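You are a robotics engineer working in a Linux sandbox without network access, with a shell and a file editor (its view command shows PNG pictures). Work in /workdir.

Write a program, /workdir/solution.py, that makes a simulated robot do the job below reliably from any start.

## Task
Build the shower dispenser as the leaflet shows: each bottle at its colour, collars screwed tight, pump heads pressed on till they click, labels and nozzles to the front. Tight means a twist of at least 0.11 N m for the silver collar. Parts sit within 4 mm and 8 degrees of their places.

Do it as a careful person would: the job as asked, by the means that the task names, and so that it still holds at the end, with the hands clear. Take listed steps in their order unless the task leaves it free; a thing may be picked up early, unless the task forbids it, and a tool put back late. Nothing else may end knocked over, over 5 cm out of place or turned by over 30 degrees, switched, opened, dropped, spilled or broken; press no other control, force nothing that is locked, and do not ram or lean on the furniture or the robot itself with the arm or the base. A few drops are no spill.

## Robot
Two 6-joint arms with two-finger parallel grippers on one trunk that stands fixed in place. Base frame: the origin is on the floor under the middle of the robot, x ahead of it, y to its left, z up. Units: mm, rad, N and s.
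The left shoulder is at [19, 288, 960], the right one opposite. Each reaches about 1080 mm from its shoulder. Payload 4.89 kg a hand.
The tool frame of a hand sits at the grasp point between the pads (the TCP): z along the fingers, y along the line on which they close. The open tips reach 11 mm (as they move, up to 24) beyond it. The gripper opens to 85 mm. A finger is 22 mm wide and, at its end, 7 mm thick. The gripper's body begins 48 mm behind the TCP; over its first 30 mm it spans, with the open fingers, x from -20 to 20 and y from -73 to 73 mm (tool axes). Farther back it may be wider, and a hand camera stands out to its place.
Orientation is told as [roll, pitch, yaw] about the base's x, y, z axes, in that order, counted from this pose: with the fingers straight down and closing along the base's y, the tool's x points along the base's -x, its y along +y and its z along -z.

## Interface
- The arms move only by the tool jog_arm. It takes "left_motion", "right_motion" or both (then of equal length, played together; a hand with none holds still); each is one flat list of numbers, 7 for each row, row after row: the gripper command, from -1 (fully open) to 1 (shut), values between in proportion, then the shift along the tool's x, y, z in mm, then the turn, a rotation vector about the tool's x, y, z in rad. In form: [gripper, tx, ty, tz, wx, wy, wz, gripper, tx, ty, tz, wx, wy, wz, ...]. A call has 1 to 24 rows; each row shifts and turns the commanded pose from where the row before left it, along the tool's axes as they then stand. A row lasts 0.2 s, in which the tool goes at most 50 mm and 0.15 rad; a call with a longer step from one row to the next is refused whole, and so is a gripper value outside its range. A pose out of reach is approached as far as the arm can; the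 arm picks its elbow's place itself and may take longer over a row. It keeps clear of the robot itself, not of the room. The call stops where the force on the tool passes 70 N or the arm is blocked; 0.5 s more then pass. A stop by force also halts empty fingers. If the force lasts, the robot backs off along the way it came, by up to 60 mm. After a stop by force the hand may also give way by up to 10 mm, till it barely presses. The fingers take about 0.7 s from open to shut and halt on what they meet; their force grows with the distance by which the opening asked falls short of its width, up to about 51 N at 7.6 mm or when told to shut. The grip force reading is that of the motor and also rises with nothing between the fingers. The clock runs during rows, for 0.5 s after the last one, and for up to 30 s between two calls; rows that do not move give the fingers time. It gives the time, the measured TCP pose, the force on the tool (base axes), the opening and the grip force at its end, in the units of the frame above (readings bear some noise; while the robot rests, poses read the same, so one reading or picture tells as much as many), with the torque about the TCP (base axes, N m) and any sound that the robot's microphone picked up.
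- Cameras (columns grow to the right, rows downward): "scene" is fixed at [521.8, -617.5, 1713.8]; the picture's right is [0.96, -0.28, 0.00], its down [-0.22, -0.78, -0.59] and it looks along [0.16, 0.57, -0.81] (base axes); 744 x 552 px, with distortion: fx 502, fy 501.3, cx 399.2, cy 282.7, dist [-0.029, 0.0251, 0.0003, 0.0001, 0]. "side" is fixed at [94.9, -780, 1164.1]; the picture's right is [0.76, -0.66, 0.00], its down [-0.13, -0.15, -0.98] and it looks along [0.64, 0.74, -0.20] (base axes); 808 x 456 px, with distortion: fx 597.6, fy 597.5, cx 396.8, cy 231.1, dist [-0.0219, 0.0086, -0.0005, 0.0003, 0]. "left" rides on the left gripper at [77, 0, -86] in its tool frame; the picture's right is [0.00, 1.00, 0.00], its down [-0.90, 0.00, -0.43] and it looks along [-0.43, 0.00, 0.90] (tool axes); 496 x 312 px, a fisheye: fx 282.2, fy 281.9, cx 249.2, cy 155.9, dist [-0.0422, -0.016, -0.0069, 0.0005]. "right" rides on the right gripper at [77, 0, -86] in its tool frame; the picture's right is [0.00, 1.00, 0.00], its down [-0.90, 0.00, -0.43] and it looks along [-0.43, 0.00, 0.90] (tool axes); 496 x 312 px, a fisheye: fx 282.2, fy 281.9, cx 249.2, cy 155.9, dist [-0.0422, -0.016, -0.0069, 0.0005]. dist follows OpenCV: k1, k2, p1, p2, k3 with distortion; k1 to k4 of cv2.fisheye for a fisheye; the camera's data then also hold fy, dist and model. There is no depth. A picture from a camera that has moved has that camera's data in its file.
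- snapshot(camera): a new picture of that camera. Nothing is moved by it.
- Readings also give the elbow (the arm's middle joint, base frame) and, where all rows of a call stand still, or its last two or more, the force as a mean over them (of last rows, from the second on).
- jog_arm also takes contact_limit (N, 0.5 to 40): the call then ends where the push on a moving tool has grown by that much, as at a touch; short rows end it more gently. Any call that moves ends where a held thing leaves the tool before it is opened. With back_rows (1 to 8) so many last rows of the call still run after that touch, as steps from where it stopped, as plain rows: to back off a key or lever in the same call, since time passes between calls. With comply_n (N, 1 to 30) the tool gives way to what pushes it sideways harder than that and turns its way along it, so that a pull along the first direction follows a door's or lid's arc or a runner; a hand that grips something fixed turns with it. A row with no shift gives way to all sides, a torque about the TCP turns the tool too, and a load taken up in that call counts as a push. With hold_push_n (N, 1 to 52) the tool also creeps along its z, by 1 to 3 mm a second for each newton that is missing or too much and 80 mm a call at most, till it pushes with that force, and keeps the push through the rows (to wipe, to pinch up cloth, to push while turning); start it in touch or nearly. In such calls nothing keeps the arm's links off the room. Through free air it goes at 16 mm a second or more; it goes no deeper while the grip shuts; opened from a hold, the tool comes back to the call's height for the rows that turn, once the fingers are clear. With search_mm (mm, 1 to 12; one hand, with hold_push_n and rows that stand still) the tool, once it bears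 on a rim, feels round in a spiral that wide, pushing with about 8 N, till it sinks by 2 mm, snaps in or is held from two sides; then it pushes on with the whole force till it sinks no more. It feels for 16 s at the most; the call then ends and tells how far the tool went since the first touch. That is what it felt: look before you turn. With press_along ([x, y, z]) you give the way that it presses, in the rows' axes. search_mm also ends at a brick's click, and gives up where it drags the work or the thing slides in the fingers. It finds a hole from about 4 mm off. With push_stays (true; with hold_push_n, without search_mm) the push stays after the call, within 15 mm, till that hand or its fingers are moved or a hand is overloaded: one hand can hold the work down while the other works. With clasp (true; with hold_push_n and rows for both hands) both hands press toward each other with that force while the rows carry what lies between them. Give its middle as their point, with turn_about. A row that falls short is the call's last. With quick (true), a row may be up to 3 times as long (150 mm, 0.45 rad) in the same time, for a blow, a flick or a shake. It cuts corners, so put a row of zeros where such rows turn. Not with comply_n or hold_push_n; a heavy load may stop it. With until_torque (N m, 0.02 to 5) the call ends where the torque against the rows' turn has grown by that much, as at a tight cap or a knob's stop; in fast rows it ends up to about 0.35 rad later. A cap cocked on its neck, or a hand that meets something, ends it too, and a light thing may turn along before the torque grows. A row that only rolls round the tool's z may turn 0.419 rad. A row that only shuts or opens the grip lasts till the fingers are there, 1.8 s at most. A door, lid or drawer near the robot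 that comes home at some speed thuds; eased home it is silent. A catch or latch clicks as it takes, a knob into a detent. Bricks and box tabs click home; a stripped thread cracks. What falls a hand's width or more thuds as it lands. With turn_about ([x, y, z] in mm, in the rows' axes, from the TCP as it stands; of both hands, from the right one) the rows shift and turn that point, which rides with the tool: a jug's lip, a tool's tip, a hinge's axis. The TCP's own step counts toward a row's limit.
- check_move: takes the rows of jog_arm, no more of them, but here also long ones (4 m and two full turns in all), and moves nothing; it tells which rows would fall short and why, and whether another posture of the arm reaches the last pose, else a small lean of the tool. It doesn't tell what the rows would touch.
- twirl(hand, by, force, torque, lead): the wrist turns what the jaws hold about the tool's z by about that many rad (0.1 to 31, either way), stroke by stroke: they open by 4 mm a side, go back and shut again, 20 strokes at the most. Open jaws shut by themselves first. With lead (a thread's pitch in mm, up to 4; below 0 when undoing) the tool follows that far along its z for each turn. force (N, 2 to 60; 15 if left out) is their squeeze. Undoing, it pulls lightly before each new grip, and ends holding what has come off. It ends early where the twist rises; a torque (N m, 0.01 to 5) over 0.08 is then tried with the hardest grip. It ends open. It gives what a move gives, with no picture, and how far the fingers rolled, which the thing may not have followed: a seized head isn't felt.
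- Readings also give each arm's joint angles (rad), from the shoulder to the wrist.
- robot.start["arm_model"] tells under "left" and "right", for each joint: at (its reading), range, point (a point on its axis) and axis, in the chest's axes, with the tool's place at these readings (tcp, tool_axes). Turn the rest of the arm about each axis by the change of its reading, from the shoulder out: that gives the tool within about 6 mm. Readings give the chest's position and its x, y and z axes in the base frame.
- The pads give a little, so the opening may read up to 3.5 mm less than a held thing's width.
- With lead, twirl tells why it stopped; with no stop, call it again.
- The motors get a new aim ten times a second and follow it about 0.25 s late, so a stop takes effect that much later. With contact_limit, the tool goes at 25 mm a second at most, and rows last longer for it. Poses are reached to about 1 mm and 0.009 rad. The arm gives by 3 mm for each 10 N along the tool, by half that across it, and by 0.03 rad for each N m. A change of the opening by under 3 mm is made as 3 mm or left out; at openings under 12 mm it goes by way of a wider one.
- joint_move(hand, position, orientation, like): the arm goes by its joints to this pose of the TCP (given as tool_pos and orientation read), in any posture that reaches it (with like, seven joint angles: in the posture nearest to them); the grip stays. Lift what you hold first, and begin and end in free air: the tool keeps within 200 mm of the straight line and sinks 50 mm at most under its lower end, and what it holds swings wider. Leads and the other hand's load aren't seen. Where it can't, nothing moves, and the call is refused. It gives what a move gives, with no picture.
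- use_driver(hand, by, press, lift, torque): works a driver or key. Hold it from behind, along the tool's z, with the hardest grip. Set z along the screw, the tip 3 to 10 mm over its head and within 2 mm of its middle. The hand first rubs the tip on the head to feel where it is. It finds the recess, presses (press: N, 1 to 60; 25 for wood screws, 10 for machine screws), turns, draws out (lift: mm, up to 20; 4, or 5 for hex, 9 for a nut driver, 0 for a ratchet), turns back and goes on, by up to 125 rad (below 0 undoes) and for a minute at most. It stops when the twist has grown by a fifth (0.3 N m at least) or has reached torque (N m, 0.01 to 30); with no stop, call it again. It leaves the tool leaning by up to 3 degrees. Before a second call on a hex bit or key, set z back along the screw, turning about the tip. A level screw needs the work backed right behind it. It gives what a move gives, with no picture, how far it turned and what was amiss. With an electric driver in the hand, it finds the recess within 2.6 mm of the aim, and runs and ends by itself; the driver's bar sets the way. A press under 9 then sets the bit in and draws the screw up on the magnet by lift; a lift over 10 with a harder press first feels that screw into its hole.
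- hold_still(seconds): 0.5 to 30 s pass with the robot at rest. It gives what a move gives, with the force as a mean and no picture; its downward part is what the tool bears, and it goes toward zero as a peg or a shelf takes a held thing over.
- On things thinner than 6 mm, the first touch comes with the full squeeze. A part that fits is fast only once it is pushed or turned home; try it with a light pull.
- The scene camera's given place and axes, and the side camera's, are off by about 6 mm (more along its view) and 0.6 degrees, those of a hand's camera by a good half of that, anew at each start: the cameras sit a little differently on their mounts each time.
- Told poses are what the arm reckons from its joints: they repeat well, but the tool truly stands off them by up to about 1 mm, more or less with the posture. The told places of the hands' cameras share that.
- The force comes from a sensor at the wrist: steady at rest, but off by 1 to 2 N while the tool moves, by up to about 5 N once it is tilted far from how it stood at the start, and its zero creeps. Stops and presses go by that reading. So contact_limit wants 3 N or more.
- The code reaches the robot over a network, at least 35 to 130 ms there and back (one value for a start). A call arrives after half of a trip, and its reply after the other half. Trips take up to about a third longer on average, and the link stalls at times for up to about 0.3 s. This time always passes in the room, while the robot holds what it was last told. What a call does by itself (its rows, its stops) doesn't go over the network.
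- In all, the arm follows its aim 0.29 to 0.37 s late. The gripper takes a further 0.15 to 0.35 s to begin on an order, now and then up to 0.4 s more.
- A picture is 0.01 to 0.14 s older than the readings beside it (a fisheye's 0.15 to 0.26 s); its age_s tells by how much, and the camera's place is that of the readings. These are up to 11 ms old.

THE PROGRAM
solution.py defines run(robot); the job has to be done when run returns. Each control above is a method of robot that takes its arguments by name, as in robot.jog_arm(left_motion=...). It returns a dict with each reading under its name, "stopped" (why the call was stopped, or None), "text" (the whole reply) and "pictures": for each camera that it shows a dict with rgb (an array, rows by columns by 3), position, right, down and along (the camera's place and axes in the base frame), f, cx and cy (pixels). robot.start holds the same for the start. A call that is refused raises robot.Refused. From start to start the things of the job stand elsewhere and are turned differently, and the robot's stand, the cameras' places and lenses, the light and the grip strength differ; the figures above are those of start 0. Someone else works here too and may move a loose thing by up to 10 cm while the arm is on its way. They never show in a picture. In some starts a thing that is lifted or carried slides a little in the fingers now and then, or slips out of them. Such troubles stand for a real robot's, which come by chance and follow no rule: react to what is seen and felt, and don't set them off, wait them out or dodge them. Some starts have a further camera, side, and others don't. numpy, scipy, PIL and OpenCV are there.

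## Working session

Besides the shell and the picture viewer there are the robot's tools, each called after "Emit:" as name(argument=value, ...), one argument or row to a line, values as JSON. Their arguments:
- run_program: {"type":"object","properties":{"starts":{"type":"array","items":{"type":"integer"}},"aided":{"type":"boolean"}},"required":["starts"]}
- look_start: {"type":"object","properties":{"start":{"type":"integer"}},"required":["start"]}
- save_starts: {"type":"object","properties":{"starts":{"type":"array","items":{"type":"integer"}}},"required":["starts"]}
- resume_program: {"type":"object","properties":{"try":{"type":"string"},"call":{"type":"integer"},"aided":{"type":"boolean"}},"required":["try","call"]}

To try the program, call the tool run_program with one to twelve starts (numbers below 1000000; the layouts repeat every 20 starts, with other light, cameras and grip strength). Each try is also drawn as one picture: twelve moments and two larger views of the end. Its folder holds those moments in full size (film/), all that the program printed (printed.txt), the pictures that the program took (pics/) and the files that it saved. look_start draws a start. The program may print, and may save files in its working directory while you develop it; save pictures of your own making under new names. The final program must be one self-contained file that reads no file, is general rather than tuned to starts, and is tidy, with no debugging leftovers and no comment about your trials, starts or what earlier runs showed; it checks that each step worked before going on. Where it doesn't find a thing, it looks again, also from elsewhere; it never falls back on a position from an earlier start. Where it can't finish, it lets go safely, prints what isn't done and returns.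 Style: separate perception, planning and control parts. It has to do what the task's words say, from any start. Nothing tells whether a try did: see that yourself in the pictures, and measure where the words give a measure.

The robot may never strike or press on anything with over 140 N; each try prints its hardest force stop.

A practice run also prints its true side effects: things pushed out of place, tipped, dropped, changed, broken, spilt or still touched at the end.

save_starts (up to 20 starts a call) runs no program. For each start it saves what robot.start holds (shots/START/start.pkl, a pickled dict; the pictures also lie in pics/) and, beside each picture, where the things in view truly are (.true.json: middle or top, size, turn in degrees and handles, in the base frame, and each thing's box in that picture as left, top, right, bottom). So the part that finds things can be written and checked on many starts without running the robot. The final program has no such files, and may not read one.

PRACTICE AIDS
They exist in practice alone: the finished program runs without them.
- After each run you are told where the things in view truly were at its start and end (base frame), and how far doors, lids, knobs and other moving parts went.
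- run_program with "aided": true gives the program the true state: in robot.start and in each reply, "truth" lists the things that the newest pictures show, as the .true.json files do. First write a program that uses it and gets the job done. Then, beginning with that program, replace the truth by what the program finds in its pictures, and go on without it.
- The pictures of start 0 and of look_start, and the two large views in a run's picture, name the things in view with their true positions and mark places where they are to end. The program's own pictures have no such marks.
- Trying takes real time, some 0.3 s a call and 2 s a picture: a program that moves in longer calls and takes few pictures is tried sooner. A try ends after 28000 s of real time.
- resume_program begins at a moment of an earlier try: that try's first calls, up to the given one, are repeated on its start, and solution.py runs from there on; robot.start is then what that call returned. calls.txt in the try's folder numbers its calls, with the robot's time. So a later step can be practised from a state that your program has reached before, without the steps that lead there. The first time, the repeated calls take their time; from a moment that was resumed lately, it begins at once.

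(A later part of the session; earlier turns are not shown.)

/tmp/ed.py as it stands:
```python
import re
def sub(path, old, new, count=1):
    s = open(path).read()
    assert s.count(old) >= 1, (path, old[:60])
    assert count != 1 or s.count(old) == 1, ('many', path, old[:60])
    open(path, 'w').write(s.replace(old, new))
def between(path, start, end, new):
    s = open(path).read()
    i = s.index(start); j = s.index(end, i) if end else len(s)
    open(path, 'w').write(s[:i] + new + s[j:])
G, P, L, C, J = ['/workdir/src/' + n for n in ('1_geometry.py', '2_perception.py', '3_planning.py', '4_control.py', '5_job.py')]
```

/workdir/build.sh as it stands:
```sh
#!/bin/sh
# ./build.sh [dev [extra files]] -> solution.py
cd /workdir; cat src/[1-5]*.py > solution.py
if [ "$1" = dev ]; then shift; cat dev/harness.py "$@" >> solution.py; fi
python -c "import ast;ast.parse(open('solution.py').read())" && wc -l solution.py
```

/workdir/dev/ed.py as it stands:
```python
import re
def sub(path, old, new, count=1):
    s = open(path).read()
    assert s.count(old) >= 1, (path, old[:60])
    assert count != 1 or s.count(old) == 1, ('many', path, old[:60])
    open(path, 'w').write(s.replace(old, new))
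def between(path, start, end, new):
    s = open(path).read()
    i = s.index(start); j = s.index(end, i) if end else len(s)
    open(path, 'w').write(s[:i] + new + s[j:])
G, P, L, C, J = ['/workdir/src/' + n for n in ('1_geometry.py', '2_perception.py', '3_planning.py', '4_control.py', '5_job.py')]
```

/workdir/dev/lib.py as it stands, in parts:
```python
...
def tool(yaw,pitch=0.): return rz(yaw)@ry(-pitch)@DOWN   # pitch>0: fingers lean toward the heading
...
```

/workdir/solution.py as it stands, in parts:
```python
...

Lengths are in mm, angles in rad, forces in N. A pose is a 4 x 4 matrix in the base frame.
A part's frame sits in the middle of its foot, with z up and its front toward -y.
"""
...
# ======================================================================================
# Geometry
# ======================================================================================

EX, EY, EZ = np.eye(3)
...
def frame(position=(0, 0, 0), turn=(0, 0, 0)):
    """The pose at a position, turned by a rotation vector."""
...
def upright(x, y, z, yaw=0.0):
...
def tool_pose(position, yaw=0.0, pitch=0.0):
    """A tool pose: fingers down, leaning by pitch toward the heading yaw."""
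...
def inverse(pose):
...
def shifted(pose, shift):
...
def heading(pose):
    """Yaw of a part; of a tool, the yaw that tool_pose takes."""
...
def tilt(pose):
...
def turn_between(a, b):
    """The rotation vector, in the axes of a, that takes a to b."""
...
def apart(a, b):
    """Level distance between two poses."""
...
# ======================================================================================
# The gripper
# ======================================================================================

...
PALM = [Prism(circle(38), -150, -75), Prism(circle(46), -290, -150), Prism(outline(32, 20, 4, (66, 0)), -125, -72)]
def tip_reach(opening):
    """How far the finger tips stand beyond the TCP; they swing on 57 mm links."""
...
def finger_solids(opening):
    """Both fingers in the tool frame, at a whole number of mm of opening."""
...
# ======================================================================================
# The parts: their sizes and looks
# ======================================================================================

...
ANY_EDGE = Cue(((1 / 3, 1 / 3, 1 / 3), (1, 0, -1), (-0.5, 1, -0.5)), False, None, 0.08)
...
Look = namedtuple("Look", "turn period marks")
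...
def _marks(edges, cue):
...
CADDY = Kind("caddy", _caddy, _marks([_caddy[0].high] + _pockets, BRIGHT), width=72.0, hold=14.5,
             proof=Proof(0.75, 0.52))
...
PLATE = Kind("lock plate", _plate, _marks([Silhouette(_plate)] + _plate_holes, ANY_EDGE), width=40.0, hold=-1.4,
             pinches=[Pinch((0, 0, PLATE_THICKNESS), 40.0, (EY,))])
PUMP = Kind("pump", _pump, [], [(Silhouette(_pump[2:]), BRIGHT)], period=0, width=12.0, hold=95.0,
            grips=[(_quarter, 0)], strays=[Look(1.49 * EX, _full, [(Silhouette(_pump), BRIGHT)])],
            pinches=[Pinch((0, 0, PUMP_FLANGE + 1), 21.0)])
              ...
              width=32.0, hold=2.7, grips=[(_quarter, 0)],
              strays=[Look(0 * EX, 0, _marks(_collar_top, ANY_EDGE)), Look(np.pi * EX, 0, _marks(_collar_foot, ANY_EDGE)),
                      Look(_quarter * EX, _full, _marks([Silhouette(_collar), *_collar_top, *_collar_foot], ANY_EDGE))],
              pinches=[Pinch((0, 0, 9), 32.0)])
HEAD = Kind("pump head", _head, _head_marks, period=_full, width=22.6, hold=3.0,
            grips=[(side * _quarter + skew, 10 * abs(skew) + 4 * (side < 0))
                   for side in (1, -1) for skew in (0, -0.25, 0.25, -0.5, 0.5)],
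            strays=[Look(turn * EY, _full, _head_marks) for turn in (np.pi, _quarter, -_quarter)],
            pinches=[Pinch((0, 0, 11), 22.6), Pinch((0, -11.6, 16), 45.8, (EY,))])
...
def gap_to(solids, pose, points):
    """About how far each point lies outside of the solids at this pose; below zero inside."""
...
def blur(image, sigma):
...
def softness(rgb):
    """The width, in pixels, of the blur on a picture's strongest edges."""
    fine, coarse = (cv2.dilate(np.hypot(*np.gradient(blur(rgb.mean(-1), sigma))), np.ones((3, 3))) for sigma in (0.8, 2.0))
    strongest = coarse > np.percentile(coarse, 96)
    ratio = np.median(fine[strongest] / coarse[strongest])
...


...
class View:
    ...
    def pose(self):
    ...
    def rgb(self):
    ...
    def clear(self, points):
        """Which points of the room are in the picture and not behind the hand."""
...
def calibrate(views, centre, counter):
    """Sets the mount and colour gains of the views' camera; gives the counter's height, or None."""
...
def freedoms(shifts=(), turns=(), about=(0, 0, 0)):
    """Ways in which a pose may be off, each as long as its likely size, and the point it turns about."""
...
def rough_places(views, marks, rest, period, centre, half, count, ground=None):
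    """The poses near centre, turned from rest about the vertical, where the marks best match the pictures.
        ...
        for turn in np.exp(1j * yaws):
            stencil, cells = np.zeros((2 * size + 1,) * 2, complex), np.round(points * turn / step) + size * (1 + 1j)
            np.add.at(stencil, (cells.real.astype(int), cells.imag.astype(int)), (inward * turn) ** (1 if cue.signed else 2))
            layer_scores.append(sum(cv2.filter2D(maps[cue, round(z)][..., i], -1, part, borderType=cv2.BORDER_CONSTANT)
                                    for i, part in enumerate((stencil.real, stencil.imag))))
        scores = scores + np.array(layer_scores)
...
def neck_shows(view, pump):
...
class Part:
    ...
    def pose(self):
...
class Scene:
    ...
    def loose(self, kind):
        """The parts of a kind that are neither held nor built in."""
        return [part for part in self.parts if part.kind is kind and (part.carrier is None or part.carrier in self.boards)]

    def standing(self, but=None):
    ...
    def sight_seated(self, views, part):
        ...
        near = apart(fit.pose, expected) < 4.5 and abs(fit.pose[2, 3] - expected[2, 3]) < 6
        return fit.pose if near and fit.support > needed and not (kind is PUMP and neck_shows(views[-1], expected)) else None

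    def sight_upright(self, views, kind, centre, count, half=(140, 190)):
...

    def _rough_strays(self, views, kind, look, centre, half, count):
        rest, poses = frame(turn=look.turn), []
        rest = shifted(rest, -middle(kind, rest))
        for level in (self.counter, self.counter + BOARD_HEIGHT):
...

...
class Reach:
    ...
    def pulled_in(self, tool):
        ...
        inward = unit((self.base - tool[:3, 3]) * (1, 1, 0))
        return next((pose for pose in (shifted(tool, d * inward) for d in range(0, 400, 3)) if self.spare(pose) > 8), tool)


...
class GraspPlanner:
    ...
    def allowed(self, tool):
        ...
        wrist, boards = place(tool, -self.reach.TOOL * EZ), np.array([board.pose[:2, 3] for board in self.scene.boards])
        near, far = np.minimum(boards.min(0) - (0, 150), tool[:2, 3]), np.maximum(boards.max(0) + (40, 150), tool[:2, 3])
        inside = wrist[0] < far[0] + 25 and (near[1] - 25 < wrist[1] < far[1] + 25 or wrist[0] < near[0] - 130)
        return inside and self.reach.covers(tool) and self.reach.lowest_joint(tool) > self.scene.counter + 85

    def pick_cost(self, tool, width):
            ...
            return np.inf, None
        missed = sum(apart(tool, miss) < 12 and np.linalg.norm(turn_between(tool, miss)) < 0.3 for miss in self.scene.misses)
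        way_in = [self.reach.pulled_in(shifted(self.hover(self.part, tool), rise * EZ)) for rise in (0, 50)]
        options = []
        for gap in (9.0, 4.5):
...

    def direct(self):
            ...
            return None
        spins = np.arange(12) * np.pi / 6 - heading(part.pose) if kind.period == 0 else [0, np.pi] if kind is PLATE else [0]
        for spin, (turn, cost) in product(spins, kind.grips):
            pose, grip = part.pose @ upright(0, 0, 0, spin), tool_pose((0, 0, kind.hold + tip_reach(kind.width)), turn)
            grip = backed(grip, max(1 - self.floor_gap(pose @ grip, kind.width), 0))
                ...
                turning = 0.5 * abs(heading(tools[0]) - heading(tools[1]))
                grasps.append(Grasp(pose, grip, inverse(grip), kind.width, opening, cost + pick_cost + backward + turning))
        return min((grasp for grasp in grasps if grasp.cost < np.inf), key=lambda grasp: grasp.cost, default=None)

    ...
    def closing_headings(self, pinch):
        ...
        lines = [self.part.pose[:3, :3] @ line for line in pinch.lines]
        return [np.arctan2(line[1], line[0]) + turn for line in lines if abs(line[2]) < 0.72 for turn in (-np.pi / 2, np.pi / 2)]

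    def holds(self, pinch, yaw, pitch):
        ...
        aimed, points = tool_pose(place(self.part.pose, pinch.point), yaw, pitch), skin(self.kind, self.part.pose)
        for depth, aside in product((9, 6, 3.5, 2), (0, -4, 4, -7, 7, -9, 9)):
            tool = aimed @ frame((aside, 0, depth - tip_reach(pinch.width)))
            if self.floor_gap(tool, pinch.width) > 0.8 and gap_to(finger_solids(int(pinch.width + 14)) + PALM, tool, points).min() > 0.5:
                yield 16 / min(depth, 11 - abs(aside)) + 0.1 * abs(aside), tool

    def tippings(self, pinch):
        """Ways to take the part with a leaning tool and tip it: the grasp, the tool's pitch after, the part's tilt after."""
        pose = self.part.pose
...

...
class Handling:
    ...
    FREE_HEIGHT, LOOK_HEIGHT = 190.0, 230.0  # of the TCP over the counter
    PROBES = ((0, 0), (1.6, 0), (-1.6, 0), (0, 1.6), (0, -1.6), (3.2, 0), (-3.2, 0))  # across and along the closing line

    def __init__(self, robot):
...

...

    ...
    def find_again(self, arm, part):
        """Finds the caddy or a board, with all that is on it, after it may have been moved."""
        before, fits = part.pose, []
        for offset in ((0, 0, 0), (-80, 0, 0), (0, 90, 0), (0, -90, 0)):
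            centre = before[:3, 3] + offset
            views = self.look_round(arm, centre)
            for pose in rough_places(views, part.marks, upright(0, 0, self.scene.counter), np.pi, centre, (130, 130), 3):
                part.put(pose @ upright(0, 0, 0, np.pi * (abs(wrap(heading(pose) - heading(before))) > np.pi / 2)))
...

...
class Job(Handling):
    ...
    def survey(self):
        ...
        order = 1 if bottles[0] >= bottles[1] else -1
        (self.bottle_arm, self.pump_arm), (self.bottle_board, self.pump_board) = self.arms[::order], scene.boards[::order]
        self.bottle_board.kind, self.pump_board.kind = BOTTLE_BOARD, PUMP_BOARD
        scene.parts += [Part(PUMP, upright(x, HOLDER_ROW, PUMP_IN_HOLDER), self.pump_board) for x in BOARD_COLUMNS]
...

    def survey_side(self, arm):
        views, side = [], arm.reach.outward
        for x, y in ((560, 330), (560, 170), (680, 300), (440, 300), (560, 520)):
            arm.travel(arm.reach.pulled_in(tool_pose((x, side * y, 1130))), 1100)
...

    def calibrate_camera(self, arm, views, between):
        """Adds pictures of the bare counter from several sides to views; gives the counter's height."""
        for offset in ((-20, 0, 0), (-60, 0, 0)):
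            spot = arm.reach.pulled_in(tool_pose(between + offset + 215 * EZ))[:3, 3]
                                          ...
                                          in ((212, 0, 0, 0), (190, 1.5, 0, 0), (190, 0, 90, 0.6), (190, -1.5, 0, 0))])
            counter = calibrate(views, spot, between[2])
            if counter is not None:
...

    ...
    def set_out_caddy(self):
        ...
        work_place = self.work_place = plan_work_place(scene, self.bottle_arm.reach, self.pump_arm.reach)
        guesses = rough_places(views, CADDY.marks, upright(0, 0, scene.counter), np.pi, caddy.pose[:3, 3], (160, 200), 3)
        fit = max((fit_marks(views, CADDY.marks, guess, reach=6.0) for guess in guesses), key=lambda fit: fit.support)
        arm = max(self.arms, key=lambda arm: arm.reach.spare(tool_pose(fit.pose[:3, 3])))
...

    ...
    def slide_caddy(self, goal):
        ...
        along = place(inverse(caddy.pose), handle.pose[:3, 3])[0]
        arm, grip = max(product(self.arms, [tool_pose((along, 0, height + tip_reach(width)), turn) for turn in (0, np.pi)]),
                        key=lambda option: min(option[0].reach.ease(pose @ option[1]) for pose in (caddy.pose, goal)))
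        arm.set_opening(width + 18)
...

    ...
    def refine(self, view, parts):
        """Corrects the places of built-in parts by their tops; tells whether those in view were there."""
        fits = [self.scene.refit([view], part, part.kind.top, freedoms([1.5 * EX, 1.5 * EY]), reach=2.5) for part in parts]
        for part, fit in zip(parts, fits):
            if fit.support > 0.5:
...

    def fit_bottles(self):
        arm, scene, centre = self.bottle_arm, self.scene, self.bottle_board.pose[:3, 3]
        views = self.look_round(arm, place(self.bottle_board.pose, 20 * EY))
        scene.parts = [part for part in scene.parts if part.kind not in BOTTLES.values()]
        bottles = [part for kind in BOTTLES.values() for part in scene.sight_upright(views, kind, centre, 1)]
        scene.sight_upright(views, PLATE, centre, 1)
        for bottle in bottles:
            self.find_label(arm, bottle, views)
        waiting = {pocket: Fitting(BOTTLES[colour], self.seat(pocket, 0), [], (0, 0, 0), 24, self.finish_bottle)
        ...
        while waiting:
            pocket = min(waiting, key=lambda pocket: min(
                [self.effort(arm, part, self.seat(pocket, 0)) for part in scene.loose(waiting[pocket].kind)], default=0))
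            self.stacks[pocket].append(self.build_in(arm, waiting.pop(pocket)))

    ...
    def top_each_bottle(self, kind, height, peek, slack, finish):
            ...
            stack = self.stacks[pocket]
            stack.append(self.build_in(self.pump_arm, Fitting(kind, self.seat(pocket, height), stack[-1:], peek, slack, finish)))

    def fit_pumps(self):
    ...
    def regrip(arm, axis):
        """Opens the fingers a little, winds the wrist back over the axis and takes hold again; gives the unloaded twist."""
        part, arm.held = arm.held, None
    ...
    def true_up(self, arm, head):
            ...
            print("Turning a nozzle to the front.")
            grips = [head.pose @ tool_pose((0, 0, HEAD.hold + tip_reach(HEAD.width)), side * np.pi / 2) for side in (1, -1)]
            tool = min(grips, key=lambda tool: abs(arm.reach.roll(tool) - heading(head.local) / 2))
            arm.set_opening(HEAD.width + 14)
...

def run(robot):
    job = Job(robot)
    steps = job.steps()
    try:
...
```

```bash
cd /workdir && cat > /tmp/e4.py <<'E'
exec(open('/workdir/dev/ed.py').read())
sub(G, '''Lengths are in mm, angles in rad, forces in N. A pose is a 4 x 4 matrix in the base frame.
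''', '''The file has five parts, each of which builds on those before it:
  models      geometry, the gripper's shape, and the sizes and looks of the dispenser's parts
  perception  camera calibration, edge fits, tags and labels; the Scene holds what is believed to be where
  planning    reach, ways, the caddy's place and grasps
  control     Arm moves one arm; Handling finds, takes and places any part
  the job     the leaflet's steps, their checks and the recovery from upsets

Lengths are in mm, angles in rad, forces in N. A pose is a 4 x 4 matrix in the base frame.
''')
sub(G, '# Geometry\n', '# Models: geometry\n')
sub(G, '# The gripper\n', '# Models: the gripper\n')
sub(G, '# The parts: their sizes and looks\n', '# Models: the parts, their sizes and looks\n')
sub(G, '''              strays=[Look(0 * EX, 0, _marks(_collar_top, ANY_EDGE)), Look(np.pi * EX, 0, _marks(_collar_foot, ANY_EDGE)),
''', '''              strays=[Look(0 * EX, 0, _marks(_collar_top, ANY_EDGE)),
                      Look(np.pi * EX, 0, _marks(_collar_foot, ANY_EDGE)),
''')
sub(P, '''    fine, coarse = (cv2.dilate(np.hypot(*np.gradient(blur(rgb.mean(-1), sigma))), np.ones((3, 3))) for sigma in (0.8, 2.0))
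''', '''    grey = rgb.mean(-1)
    fine, coarse = (cv2.dilate(np.hypot(*np.gradient(blur(grey, sigma))), np.ones((3, 3))) for sigma in (0.8, 2.0))
''')
sub(P, '''            stencil, cells = np.zeros((2 * size + 1,) * 2, complex), np.round(points * turn / step) + size * (1 + 1j)
            np.add.at(stencil, (cells.real.astype(int), cells.imag.astype(int)), (inward * turn) ** (1 if cue.signed else 2))
''', '''            stencil, cells = np.zeros((2 * size + 1,) * 2, complex), np.round(points * turn / step) + size * (1 + 1j)
            directions = (inward * turn) ** (1 if cue.signed else 2)
            np.add.at(stencil, (cells.real.astype(int), cells.imag.astype(int)), directions)
''')
sub(L, '''        return [part for part in self.parts if part.kind is kind and (part.carrier is None or part.carrier in self.boards)]
''', '''        return [part for part in self.parts if part.kind is kind and part.carrier in (None, *self.boards)]
''')
sub(L, '''        return fit.pose if near and fit.support > needed and not (kind is PUMP and neck_shows(views[-1], expected)) else None
''', '''        empty = kind is PUMP and neck_shows(views[-1], expected)
        return fit.pose if near and fit.support > needed and not empty else None
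''')
sub(L, '''        return next((pose for pose in (shifted(tool, d * inward) for d in range(0, 400, 3)) if self.spare(pose) > 8), tool)
''', '''        poses = (shifted(tool, distance * inward) for distance in range(0, 400, 3))
        return next((pose for pose in poses if self.spare(pose) > 8), tool)
''')
sub(L, '''        near, far = np.minimum(boards.min(0) - (0, 150), tool[:2, 3]), np.maximum(boards.max(0) + (40, 150), tool[:2, 3])
''', '''        near = np.minimum(boards.min(0) - (0, 150), tool[:2, 3])
        far = np.maximum(boards.max(0) + (40, 150), tool[:2, 3])
''')
sub(L, '''        missed = sum(apart(tool, miss) < 12 and np.linalg.norm(turn_between(tool, miss)) < 0.3 for miss in self.scene.misses)
''', '''        missed = sum(apart(tool, miss) < 12 and np.linalg.norm(turn_between(tool, miss)) < 0.3
                     for miss in self.scene.misses)
''')
sub(L, '''        spins = np.arange(12) * np.pi / 6 - heading(part.pose) if kind.period == 0 else [0, np.pi] if kind is PLATE else [0]
        for spin, (turn, cost) in product(spins, kind.grips):
''', '''        spins = [0, np.pi] if kind is PLATE else [0]
        if kind.period == 0:
            spins = np.arange(12) * np.pi / 6 - heading(part.pose)
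        for spin, (turn, cost) in product(spins, kind.grips):
''')
sub(L, '''                grasps.append(Grasp(pose, grip, inverse(grip), kind.width, opening, cost + pick_cost + backward + turning))
''', '''                cost += pick_cost + backward + turning
                grasps.append(Grasp(pose, grip, inverse(grip), kind.width, opening, cost))
''')
sub(L, '''        return [np.arctan2(line[1], line[0]) + turn for line in lines if abs(line[2]) < 0.72 for turn in (-np.pi / 2, np.pi / 2)]
''', '''        return [np.arctan2(y, x) + turn for x, y, z in lines if abs(z) < 0.72 for turn in (-np.pi / 2, np.pi / 2)]
''')
sub(L, '''        for depth, aside in product((9, 6, 3.5, 2), (0, -4, 4, -7, 7, -9, 9)):
''', '''        hand = finger_solids(int(pinch.width + 14)) + PALM
        for depth, aside in product((9, 6, 3.5, 2), (0, -4, 4, -7, 7, -9, 9)):
''')
sub(L, '''gap_to(finger_solids(int(pinch.width + 14)) + PALM, tool, points).min() > 0.5''', '''gap_to(hand, tool, points).min() > 0.5''')
sub(L, '''"""Ways to take the part with a leaning tool and tip it: the grasp, the tool's pitch after, the part's tilt after."""''',
       '''"""Ways to take the part with a leaning tool and tip it: the grasp, the tool's new pitch, the part's new tilt."""''')
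sub(L, '''    def _rough_strays(self, views, kind, look, centre, half, count):
''', '''    def _rough_strays(self, views, kind, look, centre, half, count):
        """Rough poses near centre at which a part may lie in the given way, on the counter or on a board."""
''')
sub(C, '''    PROBES = ((0, 0), (1.6, 0), (-1.6, 0), (0, 1.6), (0, -1.6), (3.2, 0), (-3.2, 0))  # across and along the closing line
''', '''    PROBES = ((0, 0), (1.6, 0), (-1.6, 0), (0, 1.6), (0, -1.6), (3.2, 0), (-3.2, 0))  # across and along the grip
''')
sub(C, '''        before, fits = part.pose, []
''', '''        before, rest, fits = part.pose, upright(0, 0, self.scene.counter), []
''')
sub(C, '''rough_places(views, part.marks, upright(0, 0, self.scene.counter), np.pi, centre, (130, 130), 3)''', '''rough_places(views, part.marks, rest, np.pi, centre, (130, 130), 3)''')
sub(J, '''        (self.bottle_arm, self.pump_arm), (self.bottle_board, self.pump_board) = self.arms[::order], scene.boards[::order]
''', '''        self.bottle_arm, self.pump_arm = self.arms[::order]
        self.bottle_board, self.pump_board = scene.boards[::order]
''')
sub(J, '''    def survey_side(self, arm):
''', '''    def survey_side(self, arm):
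        """Looks over the arm's side of the counter till it finds the board there; gives the views."""
''')
between(J, '''        for offset in ((-20, 0, 0), (-60, 0, 0)):''', '''            counter = calibrate(''', '''        stances = ((212, 0, 0, 0), (190, 1.5, 0, 0), (190, 0, 90, 0.6), (190, -1.5, 0, 0))
        for offset in ((-20, 0, 0), (-60, 0, 0)):
            spot = arm.reach.pulled_in(tool_pose(between + offset + 215 * EZ))[:3, 3]
            views += self.look_from(arm, [viewpoint(spot, between[2] + height, yaw, back, pitch)
                                          for height, yaw, back, pitch in stances])
''')
sub(J, '''        guesses = rough_places(views, CADDY.marks, upright(0, 0, scene.counter), np.pi, caddy.pose[:3, 3], (160, 200), 3)
''', '''        guesses = rough_places(views, CADDY.marks, upright(0, 0, scene.counter), np.pi, scene.between, (160, 200), 3)
''')
sub(J, '''        arm, grip = max(product(self.arms, [tool_pose((along, 0, height + tip_reach(width)), turn) for turn in (0, np.pi)]),
''', '''        grips = [tool_pose((along, 0, height + tip_reach(width)), turn) for turn in (0, np.pi)]
        arm, grip = max(product(self.arms, grips),
''')
sub(J, '''        fits = [self.scene.refit([view], part, part.kind.top, freedoms([1.5 * EX, 1.5 * EY]), reach=2.5) for part in parts]
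''', '''        play = freedoms([1.5 * EX, 1.5 * EY])
        fits = [self.scene.refit([view], part, part.kind.top, play, reach=2.5) for part in parts]
''')
sub(J, '''    def fit_bottles(self):
        arm, scene, centre = self.bottle_arm, self.scene, self.bottle_board.pose[:3, 3]
''', '''    def fit_bottles(self):
        """Stands each bottle in the pocket with its colour, the handiest first."""
        def ease_of(pocket):
            bottles = scene.loose(waiting[pocket].kind)
            return -min((self.effort(arm, bottle, waiting[pocket].landing) for bottle in bottles), default=0)

        arm, scene, centre = self.bottle_arm, self.scene, self.bottle_board.pose[:3, 3]
''')
sub(J, '''            pocket = min(waiting, key=lambda pocket: min(
                [self.effort(arm, part, self.seat(pocket, 0)) for part in scene.loose(waiting[pocket].kind)], default=0))
''', '''            pocket = max(waiting, key=ease_of)
''')
sub(J, '''            stack.append(self.build_in(self.pump_arm, Fitting(kind, self.seat(pocket, height), stack[-1:], peek, slack, finish)))
''', '''            fitting = Fitting(kind, self.seat(pocket, height), stack[-1:], peek, slack, finish)
            stack.append(self.build_in(self.pump_arm, fitting))
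''')
sub(J, '''"""Opens the fingers a little, winds the wrist back over the axis and takes hold again; gives the unloaded twist."""''',
       '''"""Opens a little, winds the wrist back over the axis and takes hold again; gives the unloaded twist."""''')
sub(J, '''            grips = [head.pose @ tool_pose((0, 0, HEAD.hold + tip_reach(HEAD.width)), side * np.pi / 2) for side in (1, -1)]
''', '''            height = HEAD.hold + tip_reach(HEAD.width)
            grips = [head.pose @ tool_pose((0, 0, height), side * np.pi / 2) for side in (1, -1)]
''')
sub(J, '''def run(robot):
''', '''def run(robot):
    """Does the job's steps in order; whatever happens, it ends with empty hands, clear of the work."""
''')
E
python /tmp/e4.py && ./build.sh && python /tmp/unused.py; awk 'length>120{print FILENAME":"FNR": "$0}' src/*.py; grep -n "in (None, \*self.boards)" solution.py
```

```text
2130 solution.py
once: []
[(1225, 121)]
nodoc []
src/3_planning.py:399:         """Ways to take the part with a leaning tool and tip it: the grasp, the tool's new pitch, the part's new tilt."""
871:        return [part for part in self.parts if part.kind is kind and part.carrier in (None, *self.boards)]
```

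```bash
cd /workdir && cat > /tmp/e5.py <<'E'
exec(open('/workdir/dev/ed.py').read())
sub(L, '''"""Ways to take the part with a leaning tool and tip it: the grasp, the tool's new pitch, the part's new tilt."""''',
       '''"""Ways to take the part with a leaning tool and tip it: the grasp, the tool's new pitch, the part's tilt."""''')
sub(J, '''"""Does the job's steps in order; whatever happens, it ends with empty hands, clear of the work."""''',
       '''"""Does the job's steps in order, says which are left if one fails, and takes the hands clear."""''')
E
python /tmp/e5.py && ./build.sh && python /tmp/unused.py && grep -c "harness\|pickle\|open(" solution.py; cp solution.py dev/sol_028.py
```

```text
2130 solution.py
once: []
[]
nodoc []
0
```

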